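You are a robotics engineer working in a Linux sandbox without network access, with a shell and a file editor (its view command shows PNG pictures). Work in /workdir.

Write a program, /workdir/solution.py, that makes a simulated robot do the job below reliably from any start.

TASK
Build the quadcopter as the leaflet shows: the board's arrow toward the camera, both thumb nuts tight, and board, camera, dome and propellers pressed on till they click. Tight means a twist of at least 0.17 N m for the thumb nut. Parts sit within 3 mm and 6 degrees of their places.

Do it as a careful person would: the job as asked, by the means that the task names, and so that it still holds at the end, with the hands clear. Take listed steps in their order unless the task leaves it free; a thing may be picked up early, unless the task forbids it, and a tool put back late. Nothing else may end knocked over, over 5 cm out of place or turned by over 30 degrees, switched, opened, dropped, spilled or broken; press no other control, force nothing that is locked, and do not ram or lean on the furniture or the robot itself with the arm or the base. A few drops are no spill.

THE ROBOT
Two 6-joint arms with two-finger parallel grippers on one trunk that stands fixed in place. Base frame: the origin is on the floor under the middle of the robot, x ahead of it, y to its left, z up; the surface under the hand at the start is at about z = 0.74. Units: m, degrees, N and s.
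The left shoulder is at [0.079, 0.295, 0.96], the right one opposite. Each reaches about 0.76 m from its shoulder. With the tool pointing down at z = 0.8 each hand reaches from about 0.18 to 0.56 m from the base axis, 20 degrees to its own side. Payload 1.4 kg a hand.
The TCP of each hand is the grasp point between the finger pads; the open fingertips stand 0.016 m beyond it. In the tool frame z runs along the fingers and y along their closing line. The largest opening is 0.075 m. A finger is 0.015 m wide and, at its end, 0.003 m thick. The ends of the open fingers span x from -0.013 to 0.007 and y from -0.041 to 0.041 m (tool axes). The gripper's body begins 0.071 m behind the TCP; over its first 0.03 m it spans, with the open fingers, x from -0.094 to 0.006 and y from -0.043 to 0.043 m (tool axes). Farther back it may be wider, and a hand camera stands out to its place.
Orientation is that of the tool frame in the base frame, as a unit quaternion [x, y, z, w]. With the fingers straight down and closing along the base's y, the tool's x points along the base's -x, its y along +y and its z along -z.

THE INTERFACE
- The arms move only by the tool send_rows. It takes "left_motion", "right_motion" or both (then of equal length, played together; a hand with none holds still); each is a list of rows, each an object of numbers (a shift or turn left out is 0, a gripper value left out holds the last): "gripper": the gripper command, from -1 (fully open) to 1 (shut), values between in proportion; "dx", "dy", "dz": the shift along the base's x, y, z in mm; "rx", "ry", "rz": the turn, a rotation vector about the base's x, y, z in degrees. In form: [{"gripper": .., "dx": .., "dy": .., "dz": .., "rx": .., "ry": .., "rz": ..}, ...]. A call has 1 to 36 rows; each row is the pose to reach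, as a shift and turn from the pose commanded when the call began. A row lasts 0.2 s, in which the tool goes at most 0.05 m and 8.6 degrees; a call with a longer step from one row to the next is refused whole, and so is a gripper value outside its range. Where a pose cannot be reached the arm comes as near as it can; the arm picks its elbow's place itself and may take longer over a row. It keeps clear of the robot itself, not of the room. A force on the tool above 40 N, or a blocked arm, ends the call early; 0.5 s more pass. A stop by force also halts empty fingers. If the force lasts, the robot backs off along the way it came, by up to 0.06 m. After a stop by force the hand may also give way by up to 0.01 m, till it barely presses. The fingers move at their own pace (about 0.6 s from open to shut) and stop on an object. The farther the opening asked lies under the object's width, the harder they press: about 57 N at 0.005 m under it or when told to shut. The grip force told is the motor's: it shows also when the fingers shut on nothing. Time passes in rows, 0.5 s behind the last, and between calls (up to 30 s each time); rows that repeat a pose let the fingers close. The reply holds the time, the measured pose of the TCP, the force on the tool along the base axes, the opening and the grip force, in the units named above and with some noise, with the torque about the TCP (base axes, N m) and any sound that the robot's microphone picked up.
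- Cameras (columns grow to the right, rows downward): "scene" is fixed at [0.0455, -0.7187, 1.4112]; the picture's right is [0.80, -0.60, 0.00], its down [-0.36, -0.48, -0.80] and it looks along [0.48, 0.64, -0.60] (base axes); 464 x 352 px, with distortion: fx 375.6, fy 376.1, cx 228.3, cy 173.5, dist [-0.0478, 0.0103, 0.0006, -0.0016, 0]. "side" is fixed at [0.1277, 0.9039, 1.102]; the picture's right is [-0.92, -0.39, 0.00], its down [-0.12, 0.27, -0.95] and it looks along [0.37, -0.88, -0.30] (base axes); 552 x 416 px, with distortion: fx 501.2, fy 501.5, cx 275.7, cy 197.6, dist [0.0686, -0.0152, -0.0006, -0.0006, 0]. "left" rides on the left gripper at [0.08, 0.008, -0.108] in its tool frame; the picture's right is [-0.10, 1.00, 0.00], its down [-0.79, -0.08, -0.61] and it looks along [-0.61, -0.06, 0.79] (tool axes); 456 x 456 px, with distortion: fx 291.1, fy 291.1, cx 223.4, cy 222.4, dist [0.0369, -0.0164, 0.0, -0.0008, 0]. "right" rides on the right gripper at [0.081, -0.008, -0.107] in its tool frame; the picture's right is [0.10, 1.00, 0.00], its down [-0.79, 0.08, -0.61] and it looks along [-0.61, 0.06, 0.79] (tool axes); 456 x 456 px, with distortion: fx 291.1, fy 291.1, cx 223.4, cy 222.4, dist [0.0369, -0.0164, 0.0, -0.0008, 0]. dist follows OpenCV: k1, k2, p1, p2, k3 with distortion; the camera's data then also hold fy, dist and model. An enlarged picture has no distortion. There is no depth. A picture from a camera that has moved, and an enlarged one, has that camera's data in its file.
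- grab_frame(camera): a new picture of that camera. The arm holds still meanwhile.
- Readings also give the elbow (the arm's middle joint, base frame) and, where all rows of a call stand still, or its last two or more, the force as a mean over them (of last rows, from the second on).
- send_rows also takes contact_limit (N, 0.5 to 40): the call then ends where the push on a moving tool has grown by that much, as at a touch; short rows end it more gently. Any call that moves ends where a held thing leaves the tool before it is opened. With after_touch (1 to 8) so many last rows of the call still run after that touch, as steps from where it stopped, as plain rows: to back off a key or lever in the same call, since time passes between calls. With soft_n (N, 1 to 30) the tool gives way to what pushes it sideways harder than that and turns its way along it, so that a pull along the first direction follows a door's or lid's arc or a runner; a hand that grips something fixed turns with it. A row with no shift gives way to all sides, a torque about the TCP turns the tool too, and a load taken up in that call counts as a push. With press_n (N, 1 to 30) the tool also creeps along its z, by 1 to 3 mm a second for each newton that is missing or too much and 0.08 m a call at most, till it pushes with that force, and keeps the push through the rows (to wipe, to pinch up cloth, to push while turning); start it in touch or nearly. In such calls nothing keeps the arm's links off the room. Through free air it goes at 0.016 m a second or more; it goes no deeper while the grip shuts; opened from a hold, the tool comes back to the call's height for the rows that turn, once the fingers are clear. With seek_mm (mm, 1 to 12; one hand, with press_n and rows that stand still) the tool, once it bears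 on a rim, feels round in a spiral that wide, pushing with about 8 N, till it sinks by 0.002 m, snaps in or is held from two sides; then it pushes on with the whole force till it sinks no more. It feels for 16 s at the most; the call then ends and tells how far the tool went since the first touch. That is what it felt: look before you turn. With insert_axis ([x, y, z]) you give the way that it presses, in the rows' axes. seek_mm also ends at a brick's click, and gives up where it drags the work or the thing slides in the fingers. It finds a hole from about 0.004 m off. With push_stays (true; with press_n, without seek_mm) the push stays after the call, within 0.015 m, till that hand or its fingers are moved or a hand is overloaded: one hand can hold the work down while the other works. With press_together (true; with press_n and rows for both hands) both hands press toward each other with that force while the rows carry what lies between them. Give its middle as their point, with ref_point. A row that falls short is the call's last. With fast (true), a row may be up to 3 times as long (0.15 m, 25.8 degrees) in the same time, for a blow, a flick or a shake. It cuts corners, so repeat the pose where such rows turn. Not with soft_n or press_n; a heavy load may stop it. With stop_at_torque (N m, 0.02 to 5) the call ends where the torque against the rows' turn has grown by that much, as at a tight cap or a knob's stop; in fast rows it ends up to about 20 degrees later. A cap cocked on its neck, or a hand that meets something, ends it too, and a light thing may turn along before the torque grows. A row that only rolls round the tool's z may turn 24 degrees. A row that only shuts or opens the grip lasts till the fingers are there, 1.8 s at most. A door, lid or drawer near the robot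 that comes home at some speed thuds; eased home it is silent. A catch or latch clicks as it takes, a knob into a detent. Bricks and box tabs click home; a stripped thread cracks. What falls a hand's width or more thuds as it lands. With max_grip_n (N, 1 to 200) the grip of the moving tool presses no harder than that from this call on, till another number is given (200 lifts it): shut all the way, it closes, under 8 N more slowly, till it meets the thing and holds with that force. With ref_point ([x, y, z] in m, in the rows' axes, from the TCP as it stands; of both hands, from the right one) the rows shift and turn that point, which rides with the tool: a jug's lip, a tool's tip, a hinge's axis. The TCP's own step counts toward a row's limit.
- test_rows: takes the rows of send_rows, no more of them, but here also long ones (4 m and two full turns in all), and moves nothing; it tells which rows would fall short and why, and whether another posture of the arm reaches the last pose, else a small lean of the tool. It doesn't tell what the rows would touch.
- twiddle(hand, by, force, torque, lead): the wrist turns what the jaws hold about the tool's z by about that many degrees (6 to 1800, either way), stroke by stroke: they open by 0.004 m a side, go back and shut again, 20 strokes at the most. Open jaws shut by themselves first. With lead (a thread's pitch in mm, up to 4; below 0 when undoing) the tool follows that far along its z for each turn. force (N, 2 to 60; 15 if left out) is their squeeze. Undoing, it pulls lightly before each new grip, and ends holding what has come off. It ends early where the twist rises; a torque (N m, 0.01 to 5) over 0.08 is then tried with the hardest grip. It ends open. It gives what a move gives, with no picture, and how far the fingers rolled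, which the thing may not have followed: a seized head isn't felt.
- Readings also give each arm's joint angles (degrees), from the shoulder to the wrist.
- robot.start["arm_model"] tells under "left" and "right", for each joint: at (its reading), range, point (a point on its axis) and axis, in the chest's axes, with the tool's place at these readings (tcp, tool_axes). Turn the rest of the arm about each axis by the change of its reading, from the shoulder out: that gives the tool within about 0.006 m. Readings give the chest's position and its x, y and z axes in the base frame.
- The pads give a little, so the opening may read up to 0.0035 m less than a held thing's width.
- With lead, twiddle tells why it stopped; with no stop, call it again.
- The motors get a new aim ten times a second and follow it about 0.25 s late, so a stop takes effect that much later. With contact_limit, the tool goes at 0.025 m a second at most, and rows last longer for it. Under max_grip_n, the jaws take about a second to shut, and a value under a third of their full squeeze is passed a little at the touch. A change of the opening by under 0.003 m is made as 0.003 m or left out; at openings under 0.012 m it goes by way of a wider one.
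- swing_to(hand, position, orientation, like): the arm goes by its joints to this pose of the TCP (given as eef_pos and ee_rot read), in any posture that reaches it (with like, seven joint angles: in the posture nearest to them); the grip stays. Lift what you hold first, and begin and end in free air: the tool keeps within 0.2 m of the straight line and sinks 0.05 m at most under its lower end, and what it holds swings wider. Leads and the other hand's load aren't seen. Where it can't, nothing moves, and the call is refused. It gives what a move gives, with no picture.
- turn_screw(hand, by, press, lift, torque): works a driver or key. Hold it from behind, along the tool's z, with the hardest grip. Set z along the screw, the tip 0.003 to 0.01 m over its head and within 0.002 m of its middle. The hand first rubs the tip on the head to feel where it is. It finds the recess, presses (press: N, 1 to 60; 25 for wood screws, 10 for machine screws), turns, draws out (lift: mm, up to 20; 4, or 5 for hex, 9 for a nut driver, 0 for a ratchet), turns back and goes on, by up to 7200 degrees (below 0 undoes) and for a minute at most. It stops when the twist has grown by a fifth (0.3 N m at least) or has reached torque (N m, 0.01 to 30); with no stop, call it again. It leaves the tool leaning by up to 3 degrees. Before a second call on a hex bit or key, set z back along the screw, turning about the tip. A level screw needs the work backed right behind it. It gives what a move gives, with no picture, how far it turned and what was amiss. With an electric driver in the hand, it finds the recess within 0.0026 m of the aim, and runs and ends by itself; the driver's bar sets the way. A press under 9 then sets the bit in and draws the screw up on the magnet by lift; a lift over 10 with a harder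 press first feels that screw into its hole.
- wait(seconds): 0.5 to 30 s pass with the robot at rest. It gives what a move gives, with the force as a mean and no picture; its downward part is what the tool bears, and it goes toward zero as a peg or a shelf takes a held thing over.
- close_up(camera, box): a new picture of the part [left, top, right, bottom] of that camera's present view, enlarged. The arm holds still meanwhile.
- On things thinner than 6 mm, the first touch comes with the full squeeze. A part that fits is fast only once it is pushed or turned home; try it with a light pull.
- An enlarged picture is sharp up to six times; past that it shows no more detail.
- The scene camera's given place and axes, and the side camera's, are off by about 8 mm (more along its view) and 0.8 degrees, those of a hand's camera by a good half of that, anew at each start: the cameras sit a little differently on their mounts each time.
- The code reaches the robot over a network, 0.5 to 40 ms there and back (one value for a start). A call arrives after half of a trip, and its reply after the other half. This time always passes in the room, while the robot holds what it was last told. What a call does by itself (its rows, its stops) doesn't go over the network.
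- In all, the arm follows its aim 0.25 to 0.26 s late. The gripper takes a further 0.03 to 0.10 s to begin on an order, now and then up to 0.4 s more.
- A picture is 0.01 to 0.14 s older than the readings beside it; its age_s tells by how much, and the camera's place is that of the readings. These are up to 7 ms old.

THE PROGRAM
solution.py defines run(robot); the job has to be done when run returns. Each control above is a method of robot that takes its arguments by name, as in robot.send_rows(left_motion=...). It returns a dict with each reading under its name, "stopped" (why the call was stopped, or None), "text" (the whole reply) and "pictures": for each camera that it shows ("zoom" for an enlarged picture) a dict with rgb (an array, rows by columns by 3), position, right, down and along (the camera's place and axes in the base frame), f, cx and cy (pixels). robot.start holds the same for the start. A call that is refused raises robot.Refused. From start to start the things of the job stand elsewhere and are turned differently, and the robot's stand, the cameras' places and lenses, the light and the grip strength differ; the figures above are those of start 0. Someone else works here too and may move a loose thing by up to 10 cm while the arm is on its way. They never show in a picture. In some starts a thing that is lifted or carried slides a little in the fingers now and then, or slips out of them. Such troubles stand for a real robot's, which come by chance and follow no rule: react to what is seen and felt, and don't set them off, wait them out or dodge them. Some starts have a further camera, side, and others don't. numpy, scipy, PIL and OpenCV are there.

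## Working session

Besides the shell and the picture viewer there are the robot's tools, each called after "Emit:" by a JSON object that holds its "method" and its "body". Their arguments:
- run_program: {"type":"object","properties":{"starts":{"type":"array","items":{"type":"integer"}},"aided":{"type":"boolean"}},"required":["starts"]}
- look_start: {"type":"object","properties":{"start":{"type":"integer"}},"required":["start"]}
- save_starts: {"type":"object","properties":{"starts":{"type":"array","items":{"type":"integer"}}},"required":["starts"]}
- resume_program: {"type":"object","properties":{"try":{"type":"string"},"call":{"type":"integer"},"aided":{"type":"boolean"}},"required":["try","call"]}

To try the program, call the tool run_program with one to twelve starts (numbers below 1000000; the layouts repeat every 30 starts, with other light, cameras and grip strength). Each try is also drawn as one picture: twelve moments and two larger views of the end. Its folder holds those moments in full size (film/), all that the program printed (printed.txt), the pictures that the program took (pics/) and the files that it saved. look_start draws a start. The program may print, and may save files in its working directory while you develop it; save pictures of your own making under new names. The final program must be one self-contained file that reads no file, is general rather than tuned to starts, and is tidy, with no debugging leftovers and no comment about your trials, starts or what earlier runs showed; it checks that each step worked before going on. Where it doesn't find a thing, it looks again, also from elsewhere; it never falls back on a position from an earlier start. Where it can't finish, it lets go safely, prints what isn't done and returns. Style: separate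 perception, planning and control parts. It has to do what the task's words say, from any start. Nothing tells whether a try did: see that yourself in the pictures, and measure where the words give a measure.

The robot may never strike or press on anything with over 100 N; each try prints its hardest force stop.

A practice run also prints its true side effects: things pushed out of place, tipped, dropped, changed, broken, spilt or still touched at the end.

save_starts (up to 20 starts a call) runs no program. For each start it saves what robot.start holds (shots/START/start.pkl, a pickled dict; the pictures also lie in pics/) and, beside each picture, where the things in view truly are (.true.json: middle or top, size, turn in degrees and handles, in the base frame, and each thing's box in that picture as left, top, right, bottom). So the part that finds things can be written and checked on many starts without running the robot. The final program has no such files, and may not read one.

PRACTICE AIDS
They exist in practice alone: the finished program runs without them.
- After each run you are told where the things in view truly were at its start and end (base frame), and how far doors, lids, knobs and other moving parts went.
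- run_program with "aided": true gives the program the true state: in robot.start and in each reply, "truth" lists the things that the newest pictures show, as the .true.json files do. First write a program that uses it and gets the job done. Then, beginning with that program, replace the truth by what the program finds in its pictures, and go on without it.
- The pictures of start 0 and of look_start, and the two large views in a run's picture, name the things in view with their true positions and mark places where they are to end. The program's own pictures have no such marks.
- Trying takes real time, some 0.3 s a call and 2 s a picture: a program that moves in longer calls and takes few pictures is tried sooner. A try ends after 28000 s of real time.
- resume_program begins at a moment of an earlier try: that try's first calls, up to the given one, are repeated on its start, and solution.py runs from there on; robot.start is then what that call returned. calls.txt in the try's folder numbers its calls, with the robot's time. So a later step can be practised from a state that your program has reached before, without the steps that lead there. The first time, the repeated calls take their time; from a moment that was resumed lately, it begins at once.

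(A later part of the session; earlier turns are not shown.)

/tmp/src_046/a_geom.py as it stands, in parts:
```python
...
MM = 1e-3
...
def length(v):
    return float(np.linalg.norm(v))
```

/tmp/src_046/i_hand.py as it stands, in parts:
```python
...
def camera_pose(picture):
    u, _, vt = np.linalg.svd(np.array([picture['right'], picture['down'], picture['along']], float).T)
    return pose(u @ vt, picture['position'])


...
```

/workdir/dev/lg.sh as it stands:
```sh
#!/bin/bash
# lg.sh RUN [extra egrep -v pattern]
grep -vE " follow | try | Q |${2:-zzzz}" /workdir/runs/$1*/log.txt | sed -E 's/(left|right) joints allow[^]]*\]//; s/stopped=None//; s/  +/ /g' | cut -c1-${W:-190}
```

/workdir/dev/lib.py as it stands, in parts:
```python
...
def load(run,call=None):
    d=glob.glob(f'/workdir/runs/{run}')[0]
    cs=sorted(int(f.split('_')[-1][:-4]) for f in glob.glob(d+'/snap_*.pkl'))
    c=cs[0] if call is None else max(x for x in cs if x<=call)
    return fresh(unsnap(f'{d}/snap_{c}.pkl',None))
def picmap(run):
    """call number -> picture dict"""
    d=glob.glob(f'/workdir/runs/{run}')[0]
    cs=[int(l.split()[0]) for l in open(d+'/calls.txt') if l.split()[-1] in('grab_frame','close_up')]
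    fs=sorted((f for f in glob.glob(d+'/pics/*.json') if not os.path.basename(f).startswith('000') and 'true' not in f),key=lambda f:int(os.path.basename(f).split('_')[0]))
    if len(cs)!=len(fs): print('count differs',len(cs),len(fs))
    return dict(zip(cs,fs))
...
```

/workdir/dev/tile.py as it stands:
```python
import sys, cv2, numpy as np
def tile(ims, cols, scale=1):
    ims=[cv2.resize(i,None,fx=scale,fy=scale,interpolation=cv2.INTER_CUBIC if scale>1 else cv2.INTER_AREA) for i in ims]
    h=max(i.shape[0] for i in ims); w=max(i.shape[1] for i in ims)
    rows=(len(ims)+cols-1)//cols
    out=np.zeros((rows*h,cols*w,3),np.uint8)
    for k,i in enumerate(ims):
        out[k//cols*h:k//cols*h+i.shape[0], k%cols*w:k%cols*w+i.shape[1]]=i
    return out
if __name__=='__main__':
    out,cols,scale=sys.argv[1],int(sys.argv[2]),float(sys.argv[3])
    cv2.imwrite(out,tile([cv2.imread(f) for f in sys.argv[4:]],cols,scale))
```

Emit:
{"method": "run_program", "body": {"starts": [186,233,164,165,166,168,169,170,171,174,175,177]}}

```text
start 186: the program ran to its end; ended at 3156 s after 4441 calls; force stops 0; side effects: none; picture: runs/046_start186/film.png
truly, at the start (base frame, m): quadcopter hub middle [0.477, -0.106, 0.773], turned -90.0 degrees; motor arm middle [0.32, -0.23, 0.765], turned -109.0 degrees; rotor guard middle [0.629, -0.321, 0.754], turned 166.0 degrees; motor arm middle [0.32, 0.235, 0.765], turned 3.0 degrees; rotor guard middle [0.632, 0.088, 0.754], turned 96.0 degrees; motor arm middle [0.429, 0.138, 0.765], turned 93.0 degrees; rotor guard middle [0.651, 0.241, 0.754], turned -4.0 degrees; motor arm middle [0.485, -0.363, 0.765], turned -89.0 degrees; rotor guard middle [0.732, -0.5, 0.754], turned 149.0 degrees; top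 plate middle [0.479, -0.238, 0.748], turned -2.0 degrees; flight battery middle [0.468, 0.023, 0.755], turned -110.0 degrees; kit propeller middle [0.359, -0.459, 0.748], turned 14.0 degrees; kit propeller middle [0.34, 0.093, 0.748], turned 136.0 degrees; kit propeller middle [0.488, 0.265, 0.748], turned 16.0 degrees; kit propeller middle [0.326, -0.346, 0.748], turned -30.0 degrees; control board middle [0.662, -0.114, 0.745], turned 158.0 degrees
truly, at the end (base frame, m): quadcopter hub middle [0.363, -0.005, 0.773], turned -89.0 degrees; motor arm middle [0.304, -0.066, 0.766], turned -135.0 degrees; rotor guard middle [0.272, -0.097, 0.778], turned -135.0 degrees; motor arm middle [0.303, 0.055, 0.766], turned 134.0 degrees; rotor guard middle [0.454, 0.087, 0.778], turned 46.0 degrees; motor arm middle [0.422, 0.055, 0.766], turned 46.0 degrees; rotor guard middle [0.457, -0.095, 0.778], turned -44.0 degrees; motor arm middle [0.424, -0.064, 0.766], turned -44.0 degrees; rotor guard middle [0.272, 0.087, 0.778], turned 134.0 degrees; top plate middle [0.364, -0.006, 0.772], turned -90.0 degrees; flight battery middle [0.364, -0.005, 0.783], turned -90.0 degrees; kit propeller middle [0.281, -0.089, 0.791], turned 44.0 degrees; kit propeller middle [0.281, 0.078, 0.791], turned 135.0 degrees; kit propeller middle [0.445, 0.079, 0.791], turned 45.0 degrees; kit propeller middle [0.448, -0.087, 0.791], turned -43.0 degrees; control board middle [0.363, -0.005, 0.756], turned -90.0 degrees
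Setback: the red camera is not where it was.
Setback: the grey hub is not where it was.
Setback: the grey hub is not where it was.
Setback: the grey hub is not where it was.

start 233: the program ran to its end; ended at 3193 s after 4631 calls; force stops 0; side effects: none; picture: runs/046_start233/film.png
truly, at the start (base frame, m): quadcopter hub middle [0.538, -0.114, 0.773], turned -92.0 degrees; motor arm middle [0.374, -0.159, 0.765], turned -59.0 degrees; rotor guard middle [0.691, -0.298, 0.754], turned -171.0 degrees; motor arm middle [0.538, 0.119, 0.765], turned -97.0 degrees; rotor guard middle [0.645, 0.093, 0.754], turned -22.0 degrees; motor arm middle [0.37, 0.265, 0.765], turned -10.0 degrees; rotor guard middle [0.672, 0.233, 0.754], turned 97.0 degrees; motor arm middle [0.56, -0.419, 0.765], turned -124.0 degrees; rotor guard middle [0.705, -0.447, 0.754], turned -157.0 degrees; top plate middle [0.547, -0.285, 0.748], turned 0.0 degrees; flight battery middle [0.675, -0.034, 0.755], turned -141.0 degrees; kit propeller middle [0.422, -0.372, 0.748], turned -48.0 degrees; kit propeller middle [0.542, 0.223, 0.748], turned -14.0 degrees; kit propeller middle [0.51, 0.286, 0.748], turned -2.0 degrees; kit propeller middle [0.412, -0.482, 0.748], turned 144.0 degrees; control board middle [0.412, 0.131, 0.745], turned -162.0 degrees
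truly, at the end (base frame, m): quadcopter hub middle [0.418, -0.003, 0.773], turned -97.0 degrees; motor arm middle [0.353, -0.057, 0.766], turned -139.0 degrees; rotor guard middle [0.319, -0.086, 0.778], turned -139.0 degrees; motor arm middle [0.366, 0.064, 0.766], turned 128.0 degrees; rotor guard middle [0.502, -0.103, 0.778], turned -48.0 degrees; motor arm middle [0.484, 0.051, 0.766], turned 41.0 degrees; rotor guard middle [0.518, 0.079, 0.778], turned 40.0 degrees; motor arm middle [0.473, -0.069, 0.766], turned -49.0 degrees; rotor guard middle [0.339, 0.099, 0.778], turned 127.0 degrees; top plate middle [0.418, -0.002, 0.772], turned 83.0 degrees; flight battery middle [0.417, -0.002, 0.783], turned -97.0 degrees; kit propeller middle [0.328, -0.078, 0.791], turned 40.0 degrees; kit propeller middle [0.346, 0.09, 0.791], turned -51.0 degrees; kit propeller middle [0.509, 0.072, 0.791], turned -140.0 degrees; kit propeller middle [0.494, -0.093, 0.791], turned -49.0 degrees; control board middle [0.418, -0.003, 0.756], turned -97.0 degrees
Setback: the yellow guard does not lie as planned.

start 164: the program ran to its end; ended at 2629 s after 3790 calls; force stops 0; side effects: none; picture: runs/046_start164/film.png
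truly, at the start (base frame, m): quadcopter hub middle [0.446, -0.012, 0.773], turned -94.0 degrees; motor arm middle [0.291, -0.377, 0.765], turned 97.0 degrees; rotor guard middle [0.525, -0.268, 0.754], turned -89.0 degrees; motor arm middle [0.404, 0.107, 0.765], turned -5.0 degrees; rotor guard middle [0.536, 0.214, 0.754], turned 83.0 degrees; motor arm middle [0.396, 0.253, 0.765], turned 90.0 degrees; rotor guard middle [0.524, 0.347, 0.754], turned 79.0 degrees; motor arm middle [0.416, -0.277, 0.765], turned -95.0 degrees; rotor guard middle [0.594, -0.379, 0.754], turned 91.0 degrees; top plate middle [0.44, -0.15, 0.748], turned 0.0 degrees; flight battery middle [0.267, -0.026, 0.755], turned -55.0 degrees; kit propeller middle [0.317, -0.209, 0.748], turned -81.0 degrees; kit propeller middle [0.293, 0.259, 0.748], turned 82.0 degrees; kit propeller middle [0.352, 0.364, 0.748], turned -9.0 degrees; kit propeller middle [0.49, -0.391, 0.748], turned -73.0 degrees; control board middle [0.502, 0.104, 0.745], turned -104.0 degrees
truly, at the end (base frame, m): quadcopter hub middle [0.356, 0.004, 0.773], turned -96.0 degrees; motor arm middle [0.301, 0.068, 0.766], turned 132.0 degrees; rotor guard middle [0.258, -0.081, 0.778], turned -139.0 degrees; motor arm middle [0.292, -0.051, 0.766], turned -138.0 degrees; rotor guard middle [0.271, 0.102, 0.778], turned 131.0 degrees; motor arm middle [0.421, 0.059, 0.766], turned 42.0 degrees; rotor guard middle [0.454, 0.088, 0.778], turned 41.0 degrees; motor arm middle [0.411, -0.061, 0.766], turned -48.0 degrees; rotor guard middle [0.441, -0.094, 0.778], turned -48.0 degrees; top plate middle [0.356, 0.004, 0.772], turned -96.0 degrees; flight battery middle [0.355, 0.004, 0.783], turned -96.0 degrees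; kit propeller middle [0.267, -0.073, 0.791], turned -139.0 degrees; kit propeller middle [0.279, 0.093, 0.791], turned 132.0 degrees; kit propeller middle [0.445, 0.08, 0.791], turned 41.0 degrees; kit propeller middle [0.433, -0.085, 0.791], turned -47.0 degrees; control board middle [0.356, 0.004, 0.756], turned -96.0 degrees

start 165: the program ran to its end; ended at 2658 s after 3813 calls; force stops 0; side effects: none; picture: runs/046_start165/film.png
truly, at the start (base frame, m): quadcopter hub middle [0.54, -0.061, 0.773], turned 77.0 degrees; motor arm middle [0.351, -0.306, 0.765], turned 115.0 degrees; rotor guard middle [0.585, -0.292, 0.754], turned -90.0 degrees; motor arm middle [0.367, 0.088, 0.765], turned 162.0 degrees; rotor guard middle [0.574, 0.165, 0.754], turned 2.0 degrees; motor arm middle [0.484, 0.213, 0.765], turned 91.0 degrees; rotor guard middle [0.58, 0.291, 0.754], turned 90.0 degrees; motor arm middle [0.443, -0.328, 0.765], turned -85.0 degrees; rotor guard middle [0.773, -0.375, 0.754], turned -158.0 degrees; top plate middle [0.49, -0.2, 0.748], turned 0.0 degrees; flight battery middle [0.525, 0.064, 0.755], turned -84.0 degrees; kit propeller middle [0.421, -0.431, 0.748], turned -1.0 degrees; kit propeller middle [0.333, 0.23, 0.748], turned -171.0 degrees; kit propeller middle [0.418, 0.311, 0.748], turned -9.0 degrees; kit propeller middle [0.327, -0.179, 0.748], turned -57.0 degrees; control board middle [0.31, -0.058, 0.745], turned -109.0 degrees
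truly, at the end (base frame, m): quadcopter hub middle [0.367, 0.03, 0.773], turned -91.0 degrees; motor arm middle [0.306, -0.028, 0.766], turned -136.0 degrees; rotor guard middle [0.459, -0.061, 0.778], turned -44.0 degrees; motor arm middle [0.309, 0.092, 0.766], turned 134.0 degrees; rotor guard middle [0.278, 0.124, 0.778], turned 133.0 degrees; motor arm middle [0.428, 0.09, 0.766], turned 46.0 degrees; rotor guard middle [0.46, 0.121, 0.778], turned 45.0 degrees; motor arm middle [0.427, -0.03, 0.766], turned -44.0 degrees; rotor guard middle [0.274, -0.059, 0.778], turned -136.0 degrees; top plate middle [0.368, 0.03, 0.772], turned -92.0 degrees; flight battery middle [0.367, 0.031, 0.783], turned -92.0 degrees; kit propeller middle [0.282, -0.051, 0.791], turned 43.0 degrees; kit propeller middle [0.286, 0.115, 0.791], turned 134.0 degrees; kit propeller middle [0.451, 0.113, 0.791], turned 44.0 degrees; kit propeller middle [0.451, -0.053, 0.791], turned 136.0 degrees; control board middle [0.367, 0.03, 0.756], turned -92.0 degrees
Setback: the right hand was stopped.
Setback: the teal battery is not where it was.

start 166: the program ran to its end; ended at 2744 s after 3973 calls; force stops 0; side effects: none; picture: runs/046_start166/film.png
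truly, at the start (base frame, m): quadcopter hub middle [0.502, 0.11, 0.773], turned -78.0 degrees; motor arm middle [0.333, -0.18, 0.765], turned -67.0 degrees; rotor guard middle [0.608, -0.11, 0.754], turned -91.0 degrees; motor arm middle [0.338, 0.349, 0.765], turned -65.0 degrees; rotor guard middle [0.587, 0.311, 0.754], turned 90.0 degrees; motor arm middle [0.468, 0.386, 0.765], turned 115.0 degrees; rotor guard middle [0.614, 0.443, 0.754], turned 82.0 degrees; motor arm middle [0.421, -0.172, 0.765], turned -77.0 degrees; rotor guard middle [0.688, -0.248, 0.754], turned 97.0 degrees; top plate middle [0.482, -0.046, 0.748], turned 0.0 degrees; flight battery middle [0.335, 0.221, 0.755], turned -114.0 degrees; kit propeller middle [0.429, -0.291, 0.748], turned -22.0 degrees; kit propeller middle [0.563, 0.232, 0.748], turned -8.0 degrees; kit propeller middle [0.423, 0.485, 0.748], turned 4.0 degrees; kit propeller middle [0.528, -0.211, 0.748], turned -7.0 degrees; control board middle [0.664, 0.104, 0.745], turned -168.0 degrees
truly, at the end (base frame, m): quadcopter hub middle [0.368, 0.037, 0.773], turned -93.0 degrees; motor arm middle [0.312, 0.101, 0.766], turned 131.0 degrees; rotor guard middle [0.274, -0.051, 0.778], turned -137.0 degrees; motor arm middle [0.306, -0.02, 0.766], turned -136.0 degrees; rotor guard middle [0.462, 0.126, 0.778], turned 44.0 degrees; motor arm middle [0.43, 0.096, 0.766], turned 44.0 degrees; rotor guard middle [0.282, 0.134, 0.778], turned 133.0 degrees; motor arm middle [0.426, -0.024, 0.766], turned -45.0 degrees; rotor guard middle [0.458, -0.056, 0.778], turned -45.0 degrees; top plate middle [0.369, 0.037, 0.772], turned 87.0 degrees; flight battery middle [0.369, 0.038, 0.783], turned -93.0 degrees; kit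 propeller middle [0.282, -0.043, 0.791], turned -137.0 degrees; kit propeller middle [0.29, 0.125, 0.791], turned -47.0 degrees; kit propeller middle [0.454, 0.118, 0.791], turned 43.0 degrees; kit propeller middle [0.449, -0.047, 0.791], turned 136.0 degrees; control board middle [0.368, 0.037, 0.756], turned -93.0 degrees
Setback: the green board is not held as it should be.
Setback: the left hand was stopped.
Setback: the left hand was stopped.

start 168: the program ran to its end; ended at 2913 s after 4058 calls; force stops 0; side effects: none; picture: runs/046_start168/film.png
truly, at the start (base frame, m): quadcopter hub middle [0.475, 0.105, 0.773], turned -100.0 degrees; motor arm middle [0.456, -0.187, 0.765], turned -152.0 degrees; rotor guard middle [0.615, -0.118, 0.754], turned -180.0 degrees; motor arm middle [0.42, 0.252, 0.765], turned 1.0 degrees; rotor guard middle [0.587, 0.308, 0.754], turned 91.0 degrees; motor arm middle [0.314, 0.176, 0.765], turned 97.0 degrees; rotor guard middle [0.576, 0.447, 0.754], turned 101.0 degrees; motor arm middle [0.32, -0.169, 0.765], turned -120.0 degrees; rotor guard middle [0.653, -0.255, 0.754], turned -10.0 degrees; top plate middle [0.486, -0.051, 0.748], turned -4.0 degrees; flight battery middle [0.612, 0.164, 0.755], turned -145.0 degrees; kit propeller middle [0.317, 0.036, 0.748], turned -176.0 degrees; kit propeller middle [0.429, 0.334, 0.748], turned 146.0 degrees; kit propeller middle [0.711, 0.354, 0.748], turned 69.0 degrees; kit propeller middle [0.386, -0.297, 0.748], turned -163.0 degrees; control board middle [0.338, -0.02, 0.745], turned -178.0 degrees
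truly, at the end (base frame, m): quadcopter hub middle [0.366, 0.005, 0.773], turned -92.0 degrees; motor arm middle [0.305, -0.053, 0.766], turned -136.0 degrees; rotor guard middle [0.277, 0.098, 0.778], turned 135.0 degrees; motor arm middle [0.308, 0.066, 0.766], turned 134.0 degrees; rotor guard middle [0.456, -0.089, 0.778], turned -46.0 degrees; motor arm middle [0.428, 0.063, 0.766], turned 45.0 degrees; rotor guard middle [0.46, 0.094, 0.778], turned 44.0 degrees; motor arm middle [0.425, -0.057, 0.766], turned -46.0 degrees; rotor guard middle [0.272, -0.084, 0.778], turned -137.0 degrees; top plate middle [0.366, 0.004, 0.772], turned -92.0 degrees; flight battery middle [0.366, 0.004, 0.783], turned -92.0 degrees; kit propeller middle [0.451, 0.086, 0.791], turned -136.0 degrees; kit propeller middle [0.285, 0.09, 0.791], turned 135.0 degrees; kit propeller middle [0.281, -0.076, 0.791], turned 42.0 degrees; kit propeller middle [0.447, -0.08, 0.791], turned 134.0 degrees; control board middle [0.366, 0.005, 0.756], turned -93.0 degrees

start 169: the program ran to its end; ended at 2802 s after 3918 calls; force stops 0; side effects: none; picture: runs/046_start169/film.png
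truly, at the start (base frame, m): quadcopter hub middle [0.505, -0.065, 0.773], turned -93.0 degrees; motor arm middle [0.354, -0.286, 0.765], turned -16.0 degrees; rotor guard middle [0.624, -0.293, 0.754], turned -90.0 degrees; motor arm middle [0.353, 0.166, 0.765], turned 113.0 degrees; rotor guard middle [0.606, 0.083, 0.754], turned 97.0 degrees; motor arm middle [0.473, 0.178, 0.765], turned 99.0 degrees; rotor guard middle [0.598, 0.232, 0.754], turned 111.0 degrees; motor arm middle [0.458, -0.325, 0.765], turned -96.0 degrees; rotor guard middle [0.619, -0.412, 0.754], turned -178.0 degrees; top plate middle [0.49, -0.2, 0.748], turned 0.0 degrees; flight battery middle [0.337, 0.041, 0.755], turned 90.0 degrees; kit propeller middle [0.436, -0.408, 0.748], turned -4.0 degrees; kit propeller middle [0.472, 0.305, 0.748], turned 65.0 degrees; kit propeller middle [0.342, 0.309, 0.748], turned -178.0 degrees; kit propeller middle [0.431, -0.464, 0.748], turned -1.0 degrees; control board middle [0.386, -0.095, 0.745], turned -121.0 degrees
truly, at the end (base frame, m): quadcopter hub middle [0.375, -0.033, 0.773], turned -96.0 degrees; motor arm middle [0.311, -0.088, 0.766], turned -139.0 degrees; rotor guard middle [0.46, -0.131, 0.778], turned -48.0 degrees; motor arm middle [0.321, 0.032, 0.766], turned 129.0 degrees; rotor guard middle [0.474, 0.051, 0.778], turned 41.0 degrees; motor arm middle [0.44, 0.022, 0.766], turned 41.0 degrees; rotor guard middle [0.293, 0.067, 0.778], turned 129.0 degrees; motor arm middle [0.43, -0.098, 0.766], turned -49.0 degrees; rotor guard middle [0.277, -0.117, 0.778], turned -139.0 degrees; top plate middle [0.375, -0.032, 0.772], turned -96.0 degrees; flight battery middle [0.374, -0.032, 0.783], turned 84.0 degrees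; kit propeller middle [0.286, -0.109, 0.791], turned 40.0 degrees; kit propeller middle [0.301, 0.058, 0.791], turned -50.0 degrees; kit propeller middle [0.465, 0.043, 0.791], turned 40.0 degrees; kit propeller middle [0.452, -0.122, 0.791], turned -48.0 degrees; control board middle [0.375, -0.033, 0.756], turned -96.0 degrees

start 170: the program ran to its end; ended at 2840 s after 4010 calls; force stops 0; side effects: none; picture: runs/046_start170/film.png
truly, at the start (base frame, m): quadcopter hub middle [0.481, -0.005, 0.773], turned -81.0 degrees; motor arm middle [0.376, -0.275, 0.765], turned -91.0 degrees; rotor guard middle [0.603, -0.202, 0.754], turned -108.0 degrees; motor arm middle [0.406, 0.201, 0.765], turned -108.0 degrees; rotor guard middle [0.59, 0.215, 0.754], turned 86.0 degrees; motor arm middle [0.3, 0.259, 0.765], turned 95.0 degrees; rotor guard middle [0.55, 0.35, 0.754], turned 80.0 degrees; motor arm middle [0.462, -0.29, 0.765], turned -66.0 degrees; rotor guard middle [0.714, -0.379, 0.754], turned 24.0 degrees; top plate middle [0.465, -0.16, 0.748], turned -2.0 degrees; flight battery middle [0.616, 0.094, 0.755], turned -170.0 degrees; kit propeller middle [0.363, -0.398, 0.748], turned -110.0 degrees; kit propeller middle [0.49, 0.226, 0.748], turned 106.0 degrees; kit propeller middle [0.419, 0.358, 0.748], turned 168.0 degrees; kit propeller middle [0.481, -0.399, 0.748], turned -34.0 degrees; control board middle [0.3, -0.077, 0.745], turned -101.0 degrees
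truly, at the end (base frame, m): quadcopter hub middle [0.371, -0.043, 0.773], turned -95.0 degrees; motor arm middle [0.307, -0.099, 0.766], turned -138.0 degrees; rotor guard middle [0.457, -0.14, 0.778], turned -47.0 degrees; motor arm middle [0.317, 0.022, 0.766], turned 130.0 degrees; rotor guard middle [0.288, 0.056, 0.778], turned 130.0 degrees; motor arm middle [0.436, 0.012, 0.766], turned 41.0 degrees; rotor guard middle [0.469, 0.041, 0.778], turned 41.0 degrees; motor arm middle [0.427, -0.107, 0.766], turned -48.0 degrees; rotor guard middle [0.275, -0.129, 0.778], turned -138.0 degrees; top plate middle [0.371, -0.043, 0.772], turned -95.0 degrees; flight battery middle [0.371, -0.042, 0.783], turned -96.0 degrees; kit propeller middle [0.283, -0.121, 0.791], turned -139.0 degrees; kit propeller middle [0.296, 0.047, 0.791], turned 130.0 degrees; kit propeller middle [0.46, 0.034, 0.791], turned 41.0 degrees; kit propeller middle [0.449, -0.131, 0.791], turned -46.0 degrees; control board middle [0.371, -0.043, 0.756], turned -95.0 degrees
Setback: the purple nut is not where it was.
Setback: the teal battery does not go in.

start 171: the program ran to its end; ended at 2816 s after 3992 calls; force stops 0; side effects: none; picture: runs/046_start171/film.png
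truly, at the start (base frame, m): quadcopter hub middle [0.453, 0.031, 0.773], turned -90.0 degrees; motor arm middle [0.327, -0.192, 0.765], turned -84.0 degrees; rotor guard middle [0.543, -0.24, 0.754], turned -89.0 degrees; motor arm middle [0.3, 0.176, 0.765], turned 4.0 degrees; rotor guard middle [0.541, 0.209, 0.754], turned 87.0 degrees; motor arm middle [0.401, 0.212, 0.765], turned 96.0 degrees; rotor guard middle [0.531, 0.349, 0.754], turned -96.0 degrees; motor arm middle [0.437, -0.281, 0.765], turned -91.0 degrees; rotor guard middle [0.61, -0.38, 0.754], turned 148.0 degrees; top plate middle [0.456, -0.112, 0.748], turned 13.0 degrees; flight battery middle [0.234, 0.091, 0.755], turned -152.0 degrees; kit propeller middle [0.312, -0.357, 0.748], turned 70.0 degrees; kit propeller middle [0.404, 0.307, 0.748], turned -7.0 degrees; kit propeller middle [0.271, 0.338, 0.748], turned 179.0 degrees; kit propeller middle [0.459, -0.394, 0.748], turned 4.0 degrees; control board middle [0.578, 0.048, 0.745], turned 175.0 degrees
truly, at the end (base frame, m): quadcopter hub middle [0.347, -0.005, 0.773], turned -93.0 degrees; motor arm middle [0.285, -0.062, 0.766], turned -138.0 degrees; rotor guard middle [0.437, -0.097, 0.778], turned -44.0 degrees; motor arm middle [0.291, 0.058, 0.766], turned 132.0 degrees; rotor guard middle [0.261, 0.091, 0.778], turned 132.0 degrees; motor arm middle [0.409, 0.054, 0.766], turned 45.0 degrees; rotor guard middle [0.441, 0.085, 0.778], turned 44.0 degrees; motor arm middle [0.406, -0.066, 0.766], turned -45.0 degrees; rotor guard middle [0.251, -0.091, 0.778], turned -138.0 degrees; top plate middle [0.348, -0.005, 0.772], turned 87.0 degrees; flight battery middle [0.347, -0.005, 0.783], turned -93.0 degrees;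 kit propeller middle [0.26, -0.083, 0.791], turned 41.0 degrees; kit propeller middle [0.269, 0.083, 0.791], turned -47.0 degrees; kit propeller middle [0.433, 0.077, 0.791], turned -137.0 degrees; kit propeller middle [0.429, -0.09, 0.791], turned 136.0 degrees; control board middle [0.347, -0.005, 0.756], turned -92.0 degrees
Setback: the yellow guard does not lie as planned.

start 174: the program ran to its end; ended at 2742 s after 3990 calls; force stops 0; side effects: none; picture: runs/046_start174/film.png
truly, at the start (base frame, m): quadcopter hub middle [0.456, 0.058, 0.773], turned -89.0 degrees; motor arm middle [0.253, -0.18, 0.765], turned -85.0 degrees; rotor guard middle [0.578, -0.185, 0.754], turned -94.0 degrees; motor arm middle [0.262, 0.27, 0.765], turned 109.0 degrees; rotor guard middle [0.551, 0.263, 0.754], turned 87.0 degrees; motor arm middle [0.374, 0.315, 0.765], turned 167.0 degrees; rotor guard middle [0.551, 0.386, 0.754], turned 97.0 degrees; motor arm middle [0.427, -0.23, 0.765], turned -93.0 degrees; rotor guard middle [0.73, -0.318, 0.754], turned 151.0 degrees; top plate middle [0.44, -0.1, 0.748], turned 0.0 degrees; flight battery middle [0.596, 0.152, 0.755], turned -119.0 degrees; kit propeller middle [0.334, -0.272, 0.748], turned -11.0 degrees; kit propeller middle [0.273, 0.106, 0.748], turned -29.0 degrees; kit propeller middle [0.31, 0.403, 0.748], turned -18.0 degrees; kit propeller middle [0.422, -0.366, 0.748], turned 0.0 degrees; control board middle [0.276, 0.008, 0.745], turned -15.0 degrees
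truly, at the end (base frame, m): quadcopter hub middle [0.355, 0.042, 0.773], turned -93.0 degrees; motor arm middle [0.293, -0.016, 0.766], turned -136.0 degrees; rotor guard middle [0.444, -0.052, 0.778], turned -45.0 degrees; motor arm middle [0.298, 0.104, 0.766], turned 132.0 degrees; rotor guard middle [0.45, 0.13, 0.778], turned 43.0 degrees; motor arm middle [0.417, 0.099, 0.766], turned 44.0 degrees; rotor guard middle [0.268, 0.138, 0.778], turned 132.0 degrees; motor arm middle [0.413, -0.02, 0.766], turned -45.0 degrees; rotor guard middle [0.261, -0.046, 0.778], turned -137.0 degrees; top plate middle [0.356, 0.041, 0.772], turned -93.0 degrees; flight battery middle [0.355, 0.041, 0.783], turned -93.0 degrees; kit propeller middle [0.269, -0.038, 0.791], turned 43.0 degrees; kit propeller middle [0.276, 0.129, 0.791], turned -47.0 degrees; kit propeller middle [0.441, 0.122, 0.791], turned 43.0 degrees; kit propeller middle [0.436, -0.044, 0.791], turned -44.0 degrees; control board middle [0.355, 0.042, 0.756], turned -93.0 degrees
Setback: the yellow guard does not lie as planned.

start 175: the program crashed; ended at 486 s after 740 calls; force stops 0; side effects: none; picture: runs/046_start175/film.png
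truly, at the start (base frame, m): quadcopter hub middle [0.468, 0.04, 0.773], turned -88.0 degrees; motor arm middle [0.442, -0.225, 0.765], turned -93.0 degrees; rotor guard middle [0.635, -0.185, 0.754], turned -82.0 degrees; motor arm middle [0.441, 0.344, 0.765], turned -163.0 degrees; rotor guard middle [0.63, 0.264, 0.754], turned -93.0 degrees; motor arm middle [0.534, 0.179, 0.765], turned 89.0 degrees; rotor guard middle [0.612, 0.395, 0.754], turned 93.0 degrees; motor arm middle [0.641, 0.023, 0.765], turned -73.0 degrees; rotor guard middle [0.663, -0.34, 0.754], turned 57.0 degrees; top plate middle [0.445, -0.105, 0.748], turned -5.0 degrees; flight battery middle [0.314, 0.378, 0.755], turned -72.0 degrees; kit propeller middle [0.52, -0.333, 0.748], turned 13.0 degrees; kit propeller middle [0.437, 0.435, 0.748], turned 4.0 degrees; kit propeller middle [0.322, 0.262, 0.748], turned 44.0 degrees; kit propeller middle [0.329, -0.342, 0.748], turned 20.0 degrees; control board middle [0.313, -0.059, 0.745], turned -174.0 degrees
truly, at the end (base frame, m): quadcopter hub middle [0.37, -0.003, 0.773], turned -90.0 degrees; motor arm middle [0.442, -0.225, 0.765], turned -93.0 degrees; rotor guard middle [0.635, -0.185, 0.754], turned -82.0 degrees; motor arm middle [0.441, 0.344, 0.765], turned -163.0 degrees; rotor guard middle [0.63, 0.264, 0.754], turned -93.0 degrees; motor arm middle [0.534, 0.179, 0.765], turned 89.0 degrees; rotor guard middle [0.612, 0.395, 0.754], turned 93.0 degrees; motor arm middle [0.641, 0.023, 0.765], turned -73.0 degrees; rotor guard middle [0.663, -0.34, 0.754], turned 57.0 degrees; top plate middle [0.339, -0.225, 0.748], turned -30.0 degrees; flight battery middle [0.314, 0.378, 0.755], turned -72.0 degrees; kit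 propeller middle [0.52, -0.333, 0.748], turned 13.0 degrees; kit propeller middle [0.437, 0.435, 0.748], turned 4.0 degrees; kit propeller middle [0.322, 0.262, 0.748], turned 44.0 degrees; kit propeller middle [0.329, -0.342, 0.748], turned 20.0 degrees; control board middle [0.457, 0.237, 0.745], turned -90.0 degrees
Setback: the red camera is not where it was.
Not done: the red camera.
Not done: the green board.
Not done: the white arm.
Not done: the white arm.
Not done: the red arm.
Not done: the red arm.
Not done: the black plate.
Not done: the purple nut.
Not done: the purple nut.
Not done: the yellow guard.
Not done: the yellow guard.
Not done: the yellow guard.
Not done: the yellow guard.
Not done: the blue prop.
Not done: the orange prop.
Not done: the blue prop.
Not done: the orange prop.
Not done: the teal battery.
Not done: the white dome.
Traceback (most recent call last):
  File "solution.py", line 2441, in run
    try: b.build()
         ~~~~~~~^^
  File "solution.py", line 2323, in build
    self.advance() if self.planner else self.survey()
    ~~~~~~~~~~~~^^
  File "solution.py", line 2287, in advance
    self.carry_out(move)
    ~~~~~~~~~~~~~~^^^^^^
  File "solution.py", line 2261, in carry_out
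    self.mount(move) if move.seat else self.set_down(move)
    ~~~~~~~~~~^^^^^^
  File "solution.py", line 2059, in mount
    self.fit_in(hand, seat)
    ~~~~~~~~~~~^^^^^^^^^^^^
  File "solution.py", line 2083, in fit_in
    if seat.kind not in CLICKING or self.press_home(hand, seat, again):
                                    ~~~~~~~~~~~~~~~^^^^^^^^^^^^^^^^^^^
  File "solution.py", line 2130, in press_home
    log('PRESS', force, hand.clicked, hand.reply[hand.name + '_mean force'], twist_of(inv(seat.T) @ hand.held.T) / U if hand.held else '')
                                      ~~~~~~~~~~^^^^^^^^^^^^^^^^^^^^^^^^^^^
KeyError: 'left_mean force'

start 177: the program ran to its end; ended at 2082 s after 2928 calls; force stops 0; side effects: none; picture: runs/046_start177/film.png
truly, at the start (base frame, m): quadcopter hub middle [0.45, -0.065, 0.773], turned -90.0 degrees; motor arm middle [0.275, -0.355, 0.765], turned -117.0 degrees; rotor guard middle [0.548, -0.31, 0.754], turned -93.0 degrees; motor arm middle [0.264, 0.159, 0.765], turned 112.0 degrees; rotor guard middle [0.515, 0.081, 0.754], turned -90.0 degrees; motor arm middle [0.388, 0.106, 0.765], turned -176.0 degrees; rotor guard middle [0.551, 0.281, 0.754], turned 90.0 degrees; motor arm middle [0.402, -0.323, 0.765], turned 135.0 degrees; rotor guard middle [0.641, -0.437, 0.754], turned 80.0 degrees; top plate middle [0.44, -0.2, 0.748], turned 0.0 degrees; flight battery middle [0.59, -0.093, 0.755], turned -81.0 degrees; kit propeller middle [0.386, -0.449, 0.748], turned -18.0 degrees; kit propeller middle [0.384, 0.221, 0.748], turned 60.0 degrees; kit propeller middle [0.687, 0.241, 0.748], turned 82.0 degrees; kit propeller middle [0.513, -0.447, 0.748], turned 86.0 degrees; control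 board middle [0.291, -0.168, 0.745], turned -112.0 degrees
truly, at the end (base frame, m): quadcopter hub middle [0.354, -0.006, 0.773], turned -90.0 degrees; motor arm middle [0.294, -0.066, 0.766], turned -135.0 degrees; rotor guard middle [0.548, -0.31, 0.754], turned -93.0 degrees; motor arm middle [0.295, 0.054, 0.766], turned 135.0 degrees; rotor guard middle [0.481, 0.236, 0.754], turned 180.0 degrees; motor arm middle [0.415, 0.054, 0.766], turned 45.0 degrees; rotor guard middle [0.551, 0.281, 0.754], turned 90.0 degrees; motor arm middle [0.429, -0.274, 0.758], turned 145.0 degrees; rotor guard middle [0.641, -0.437, 0.754], turned 80.0 degrees; top plate middle [0.462, -0.244, 0.748], turned -86.0 degrees; flight battery middle [0.59, -0.093, 0.755], turned -81.0 degrees; kit propeller middle [0.386, -0.449, 0.748], turned -18.0 degrees; kit propeller middle [0.384, 0.221, 0.748], turned 60.0 degrees; kit propeller middle [0.687, 0.241, 0.748], turned 82.0 degrees; kit propeller middle [0.513, -0.447, 0.748], turned 86.0 degrees; control board middle [0.354, -0.006, 0.756], turned -90.0 degrees
Setback: the grey hub is not where it was.
Setback: the grey hub is not where it was.
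Setback: the grey hub is not where it was.
Setback: the right hand was stopped.
Setback: the white arm is not to be found.
Setback: the white arm is not to be found.
Setback: the white arm is not to be found.
Setback: the white arm is not to be found.
Setback: the white arm is not to be found.
Setback: the white arm is not to be found.
Setback: the white arm is not to be found.
Setback: the white arm is not to be found.
Not done: the white arm.
Not done: the black plate.
Not done: the purple nut.
Not done: the purple nut.
Not done: the yellow guard.
Not done: the yellow guard.
Not done: the yellow guard.
Not done: the yellow guard.
Not done: the blue prop.
Not done: the orange prop.
Not done: the blue prop.
Not done: the orange prop.
Not done: the teal battery.
Not done: the white dome.
```

```bash
cd /workdir; export OMP_NUM_THREADS=1 OPENBLAS_NUM_THREADS=1
sed -n 200,225p runs/046_start164/calls.txt | tr '\n' ';'; cat > /tmp/s2.py <<'E'
exec(open('/workdir/dev/lib.py').read())
run='046_start164'
pm=picmap(run); b=load(run)
calls={int(l.split()[0]):l.split()[-1] for l in open(f'runs/{run}/calls.txt') if l.split()[0].isdigit()}
seq=[];cur=[]
for c in sorted(calls):
    if calls[c] in('send_rows','swing_to'):
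        if len(cur)>=4: seq.append(cur)
        cur=[]
    elif c in pm: cur.append((c,camera_pose(json.load(open(pm[c])))))
D=np.array([[length(s[k][1][:3,3]-s[3][1][:3,3])/MM for k in range(3)] for s in seq if length(s[0][1][:3,3]-s[3][1][:3,3])<.05])
print(len(D)); print(np.percentile(D,[50,90,95,98,99,100],axis=0))
E
python3 /tmp/s2.py; ls runs/046_start164 | head -5; du -sh runs; df -h /workdir | tail -1
```

```text
200 111.3 s grab_frame;201 113.4 s send_rows;202 114.4 s wait;203 114.4 s grab_frame;204 117.6 s send_rows;205 120.1 s send_rows;206 121.1 s wait;207 121.1 s grab_frame;208 121.1 s close_up;209 122.0 s send_rows;210 123.0 s wait;211 123.0 s grab_frame;212 124.0 s wait;213 124.0 s grab_frame;214 125.0 s wait;215 125.0 s grab_frame;216 126.1 s wait;217 126.1 s grab_frame;218 127.1 s wait;219 127.1 s grab_frame;220 128.3 s wait;221 128.3 s close_up;222 129.3 s wait;223 129.3 s close_up;224 130.3 s wait;225 130.3 s close_up;179
[[0.1  0.1  0.  ]
 [0.14 0.14 0.1 ]
 [0.17 0.14 0.1 ]
 [0.23 0.16 0.14]
 [0.33 0.18 0.14]
 [0.93 0.41 0.45]]
calls.txt
film
film.png
log.txt
o0039_confirm.jpg
47G	runs
/dev/vda        252G   49G   33G  60% /
```

```bash
cd /workdir; tail -5 runs/046_start175/log.txt | cut -c1-420; echo; grep -E "SETBACK|MOVE" runs/046_start186/log.txt | head -16 | cut -c1-150; echo;  grep -E "SETBACK|MOVE" runs/046_start177/log.txt | head -22 | cut -c1-150
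```

```text
739 483s follow left green board 1.00 2.89 0.83 130.20 1.06 [ 0.41  0.05 -0.22  0.17  0.05 -0.15]
739 483s follow left white arm 0.72 2.56 0.83 101.60 0.86 [-0.35  0.21  0.11 -0.   -0.12 -0.25]
739 483s follow left purple nut 0.62 2.36 0.90 20.00 0.11 [-0.16  0.1  -0.2   0.03 -0.03  1.95]
740 486s rows left 11 {} stopped=None  left joints allow a turn about the tool's z of=[110.0, -130.0] F [4.0, 1.0, 1.3] M [0.05, -0.02, 0.0] w 0.07
740 486s Q left True True False 24.357 6.590 100.504 77.086 0.203 10.806 23.895 6.273 100.813 77.121 0.020 10.443 1.000 -1.000 1.000 1.000 1.000 -1.000 -0.057 -0.014 -0.188 0.109 -0.025 -0.056 0.040 0.343 0.299 0.209 0.114 0.195

202 142s MOVE teal battery right 3.25 tilt 24.00 [45.99  2.22] [ 39. -32.] 60.00 aside
271 188s MOVE blue prop left 2.46 tilt 8.00 [33.26  9.42] [35. 18.] 150.00 aside
343 237s MOVE purple nut right 1.21 tilt 0.00 [31.63 -4.86] [ 37. -20.] 0.00 aside
404 280s MOVE grey hub right 1.34 tilt 16.00 [ 46.88 -10.67] [36.5  0. ] -90.00 aside
494 336s MOVE white arm left 1.93 tilt 0.00 [42.17 17.19] [39. 28.] 120.00 aside
585 398s MOVE red camera right 7.77 tilt 40.00 [ 61.28 -18.03] [ 53. -32.] 180.00 aside
616 421s SETBACK the red camera is not where it was
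638 435s MOVE red camera right 1.56 tilt 0.00 [ 54.46 -15.6 ] [30.42 -0.18] -89.83 seat
771 534s MOVE green board right 7.59 tilt 48.00 [ 65.33 -11.67] [ 55. -16.] -150.00 aside
866 599s MOVE green board right 1.52 tilt 16.00 [ 54.96 -16.01] [36.08 -0.14] -89.47 seat
1006 693s MOVE yellow guard right 11.59 tilt 52.00 [ 73.12 -50.96] [ 69.64 -49.2 ] 155.41 aside
1067 739s MOVE yellow guard right 8.78 tilt 46.00 [ 70.26 -49.89] [ 68.61 -48.92] 156.31 aside
1108 769s MOVE white arm right 0.50 tilt 0.00 [ 47.44 -39.56] [44.44 -8.46] -44.68 seat
1208 832s MOVE red arm right 0.61 tilt 0.00 [ 29.97 -25.9 ] [27.73 -8.62] -134.64 seat
1317 900s MOVE white arm left 1.20 tilt 0.00 [38.9  27.93] [44.34  8.17] 45.26 seat
1482 1003s SETBACK the grey hub is not where it was

233 150s MOVE white arm left 0.55 tilt 0.00 [35.28 11.  ] [39. 34.] 180.00 aside
294 193s MOVE purple nut right 0.42 tilt 0.00 [32.79 -5.06] [ 33. -24.] 0.00 aside
361 237s MOVE grey hub right 1.34 tilt 16.00 [44.68 -6.07] [35.5  0. ] -90.00 aside
393 260s MOVE black plate right 1.44 tilt 0.00 [ 43.63 -19.61] [ 45. -24.] -90.00 aside
454 301s MOVE red arm left 0.89 tilt 0.00 [24.9  19.54] [27. 20.] 150.00 aside
520 345s MOVE yellow guard left 3.21 tilt 16.00 [51.24  9.8 ] [49. 24.] 180.00 aside
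604 400s MOVE green board right 0.67 tilt 0.00 [ 28.69 -16.34] [ 35. -36.] 150.00 aside
670 446s MOVE purple nut left 1.69 tilt 0.00 [26.52  6.09] [35. 26.] 0.00 aside
744 494s MOVE white dome right 0.56 tilt 0.00 [25.42 -7.37] [ 35. -18.] 0.00 aside
804 536s MOVE red camera left 2.68 tilt 0.00 [30.65 27.82] [29. 28.] 180.00 aside
887 589s MOVE red camera left 0.64 tilt 0.00 [29.02 27.98] [29.53 -0.22] -89.82 seat
1010 680s MOVE green board right 0.16 tilt 0.00 [ 34.99 -36.  ] [35.14 -0.2 ] -89.73 seat
1148 776s MOVE red arm left 0.50 tilt 0.00 [27.13 19.89] [26.82  8.1 ] 135.15 seat
1197 809s SETBACK the grey hub is not where it was
1198 810s MOVE red arm left 0.00 tilt 0.45 [26.9   8.18] [26.81  8.13] 135.22 seat
1267 847s SETBACK the grey hub is not where it was
1268 849s MOVE red arm left 0.00 tilt 0.51 [26.85  8.27] [26.79  8.18] 135.14 seat
1354 896s SETBACK the grey hub is not where it was
1355 897s MOVE red arm left 0.72 tilt 0.63 [26.84  8.42] [27. 28.] 120.00 aside
1400 924s MOVE red arm left 0.60 tilt 0.00 [27.02 28.13] [26.77  8.2 ] 135.18 seat
1491 978s MOVE red arm right 0.73 tilt 0.00 [ 25.61 -38.  ] [26.8  -8.47] -135.07 seat
1579 1034s MOVE white arm right 1.29 tilt 0.00 [ 37.56 -29.54] [43.41 -8.48] -45.17 seat
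```

```bash
cd /workdir; export OMP_NUM_THREADS=1 OPENBLAS_NUM_THREADS=1; for d in runs/0[0-3]*_start* runs/040*; do case $d in runs/006_*|runs/007_*) ;; *) rm -rf $d/pics $d/film $d/o*.jpg;; esac; done; for d in runs/04[12]*; do rm -rf $d/pics $d/film $d/o*.jpg; done; df -h /workdir | tail -1
W=330 dev/lg.sh 046_start175 "zzzz" | awk '$1>=700 && $1<=736' | tail -22; echo;  W=200 dev/lg.sh 046_start177 "zzzz" | awk '$1>=1180 && $1<=1200' | tail; ls runs/046_start177 | grep -E "^o11[89]|^o126|^o135"; ls runs/046_start186 | grep -E "^o14[678]"
```

```text
/dev/vda        252G   46G   37G  56% /
705 464s confirm purple nut 0.85 125.20 (0.96 1.00) 1.31
715 469s held red camera 0.90 134.80 [-0.02 0.16 0.18 0.35 -0.02 -0.35] free 0.89 [-0.08 0.18 0.36 0.37 -0.06 -0.32]
716 470s rows left 3 {} F [0.0, 0.5, 1.1] M [0.0, 0.09, -0.03] w 0.03
726 475s held red camera 0.89 135.40 [-0.05 0.14 0.22 0.3 0. -0.44] free 0.89 [-0.11 0.16 0.39 0.36 -0.03 -0.38]
727 476s rows left 3 {} F [-2.2, 0.2, 2.1] M [-0.07, -0.03, 0.03] w 0.03
727 476s DOWN 0.09
728 477s rows left 1 {} F [1.6, 0.3, -0.2] M [0.01, 0.04, 0.02] w 0.04
729 478s rows left 3 {} F [4.9, -2.6, -2.4] M [-0.03, -0.07, 0.0] w 0.04

1191 806s HOVER red arm [ 0.62 0.02 15. -0.01 0.12 -0.11] [0. 0.]
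1192 807s rows left 3 {} F [-0.5, 0.3, -0.2] M [0.04, 0.03, -0.04] w 0.03
1192 807s TAP 4.52 [ 0.67 0.73 4.11 0.1 0.07 -0. ]
1193 808s rows left 2 {} F [-0.3, -0.8, 2.9] M [-0.11, -0.17, -0.01] w 0.03
1193 808s TAP -2.50 [-0.23 -0.09 -0.11 0.1 0.06 -0. ]
1195 809s held red arm 0.83 521.00 [ 0.39 0.07 0.08 -0.01 0.32 0.47] free 0.84 [ 0.42 0.07 0.13 -0. 0.33 0.47]
1197 809s SETBACK the grey hub is not where it was
1198 810s rows left 3 {} F [0.4, 0.2, -4.3] M [-0.04, -0.03, -0.02] w 0.03
1198 810s MOVE red arm left 0.00 tilt 0.45 [26.9 8.18] [26.81 8.13] 135.22 seat
1199 811s rows left 2 {} F [-1.3, 1.1, -1.0] M [0.02, -0.01, -0.03] w 0.03
o1182_look.jpg
o1183_held.jpg
o1184_held.jpg
o1187_look.jpg
o1188_held.jpg
o1191_held.jpg
o1195_held.jpg
o1196_look.jpg
o1197_inspect.jpg
o1261_held.jpg
o1265_held.jpg
o1266_look.jpg
o1267_inspect.jpg
o1354_inspect.jpg
o1462_held.jpg
o1472_look.jpg
o1482_inspect.jpg
```

```bash
cd /workdir; du -sh runs/046_start177/* | sort -h | tail -4; du -sh runs/031_start31/* | sort -h | tail -3;  du -sh runs/* | sort -h | tail -5; grep -n -B6 -A3 "press_n" runs/046_start175/log.txt | grep -v follow | cut -c1-500 | tail -12; awk '$1>=1195 && $1<=1197' runs/046_start177/log.txt | cut -c1-170; awk '$1>=1480 && $1<=1482' runs/046_start186/log.txt | cut -c1-170; d=runs/046_start177; python3 dev/tile.py v/a.png 3 1 $d/o1195_held.jpg $d/o1196_look.jpg $d/o1197_inspect.jpg $(ls runs/046_start186/o14{62,72,82}*)
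```

```text
18M	runs/046_start177/snap_744.pkl
18M	runs/046_start177/snap_804.pkl
18M	runs/046_start177/snap_887.pkl
348M	runs/046_start177/pics
188K	runs/031_start31/log.txt
1.2M	runs/031_start31/film.png
20M	runs/031_start31/snap_94.pkl
1.1G	runs/046_start169
1.1G	runs/046_start174
1.1G	runs/046_start186
1.2G	runs/046_start168
1.2G	runs/046_start233
445:672 432s rows right 12 {'press_n': 4, 'insert_axis': [0, 0, -1], 'push_stays': True} stopped=None  right joints allow a turn about the tool's z of=[10.0, -90.0] F [-1.8, -0.6, 0.9] M [0.04, 0.01, -0.01] w 0.00
446-672 432s HOLD [  2.16  -2.19 -54.64   0.02   0.23   0.37]
447:673 434s rows left 12 {'press_n': 15, 'insert_axis': [0, 0, -1], 'push_stays': True} stopped=None  left joints allow a turn about the tool's z of=[80.0, -40.0] F [-3.3, 0.2, 14.7] M [-0.2, -0.15, -0.04] w 0.03
448-673 434s PRESS 15 False [-2.73, 1.68, 11.44] [-0.99  1.29  0.22  0.69  0.93 -0.93]
449:674 436s rows left 12 {'press_n': 23, 'insert_axis': [0, 0, -1], 'push_stays': True} stopped=None  left hand out of reach, approached as far as the arm can=row 6 (row 6: the arm would meet the robot's body; short by 0.0 m and 0.0 degrees) left joints allow a turn about the tool's z of=[80.0, -30.0] F [-5.0, 1.8, 20.2] M [-0.24, -0.23, -0.04] w 0.03
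450-674 436s PRESS 23 False [-5.15, 2.37, 18.96] [-0.85  0.29 -1.49  0.92  1.65 -1.1 ]
451:675 437s rows left 12 {'press_n': 30, 'insert_axis': [0, 0, -1], 'push_stays': True} stopped=None  left hand out of reach, approached as far as the arm can=row 1 (row 1: the arm would meet the robot's body; short by 0.0 m and 0.0 degrees) left joints allow a turn about the tool's z of=[80.0, -30.0] F [-5.0, 1.1, 20.5] M [-0.29, -0.28, -0.06] w 0.03
452:676 440s rows left 12 {'press_n': 1, 'insert_axis': [0, 0, -1], 'push_stays': True} stopped=None  left joints allow a turn about the tool's z of=[80.0, -160.0] F [0.2, -3.1, 7.8] M [-0.01, -0.12, 0.0] w 0.03
453:677 443s rows right 12 {'press_n': 1, 'insert_axis': [0, 0, -1], 'push_stays': True} stopped=None  right joints allow a turn about the tool's z of=[20.0, -100.0] F [-1.3, -0.8, 0.4] M [-0.01, 0.06, -0.01] w 0.00
454-678 444s rows right 1 {} stopped=None  right joints allow a turn about the tool's z of=[20.0, -100.0] F [-0.2, -0.6, 0.6] M [0.09, 0.08, 0.0] w 0.01
455-679 445s rows left 3 {} stopped=None  left joints allow a turn about the tool's z of=[80.0, -160.0] F [6.1, -7.7, -1.2] M [0.03, -0.04, -0.02] w 0.03
456-679 445s Q left False False True -55.551 51.680 63.417 77.525 -6.240 36.044 -55.062 52.229 65.176 74.646 -5.255 36.342 0.663 -1.000 -1.000 1.000 -0.100 0.658 -0.038 -0.039 -0.201 0.125 -0.011 -0.080 0.077 0.346 0.290 0.198 0.112 0.180
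1195 809s held red arm 0.83 521.00 [ 0.39  0.07  0.08 -0.01  0.32  0.47] free 0.84 [ 0.42  0.07  0.13 -0.    0.33  0.47]
1196 809s follow left red arm 0.44 2.28 0.63 53.60 0.75 [ 0.17  0.07  0.33 -0.02 -0.09 -0.05]
1197 809s SETBACK the grey hub is not where it was
1482 1003s SETBACK the grey hub is not where it was
```

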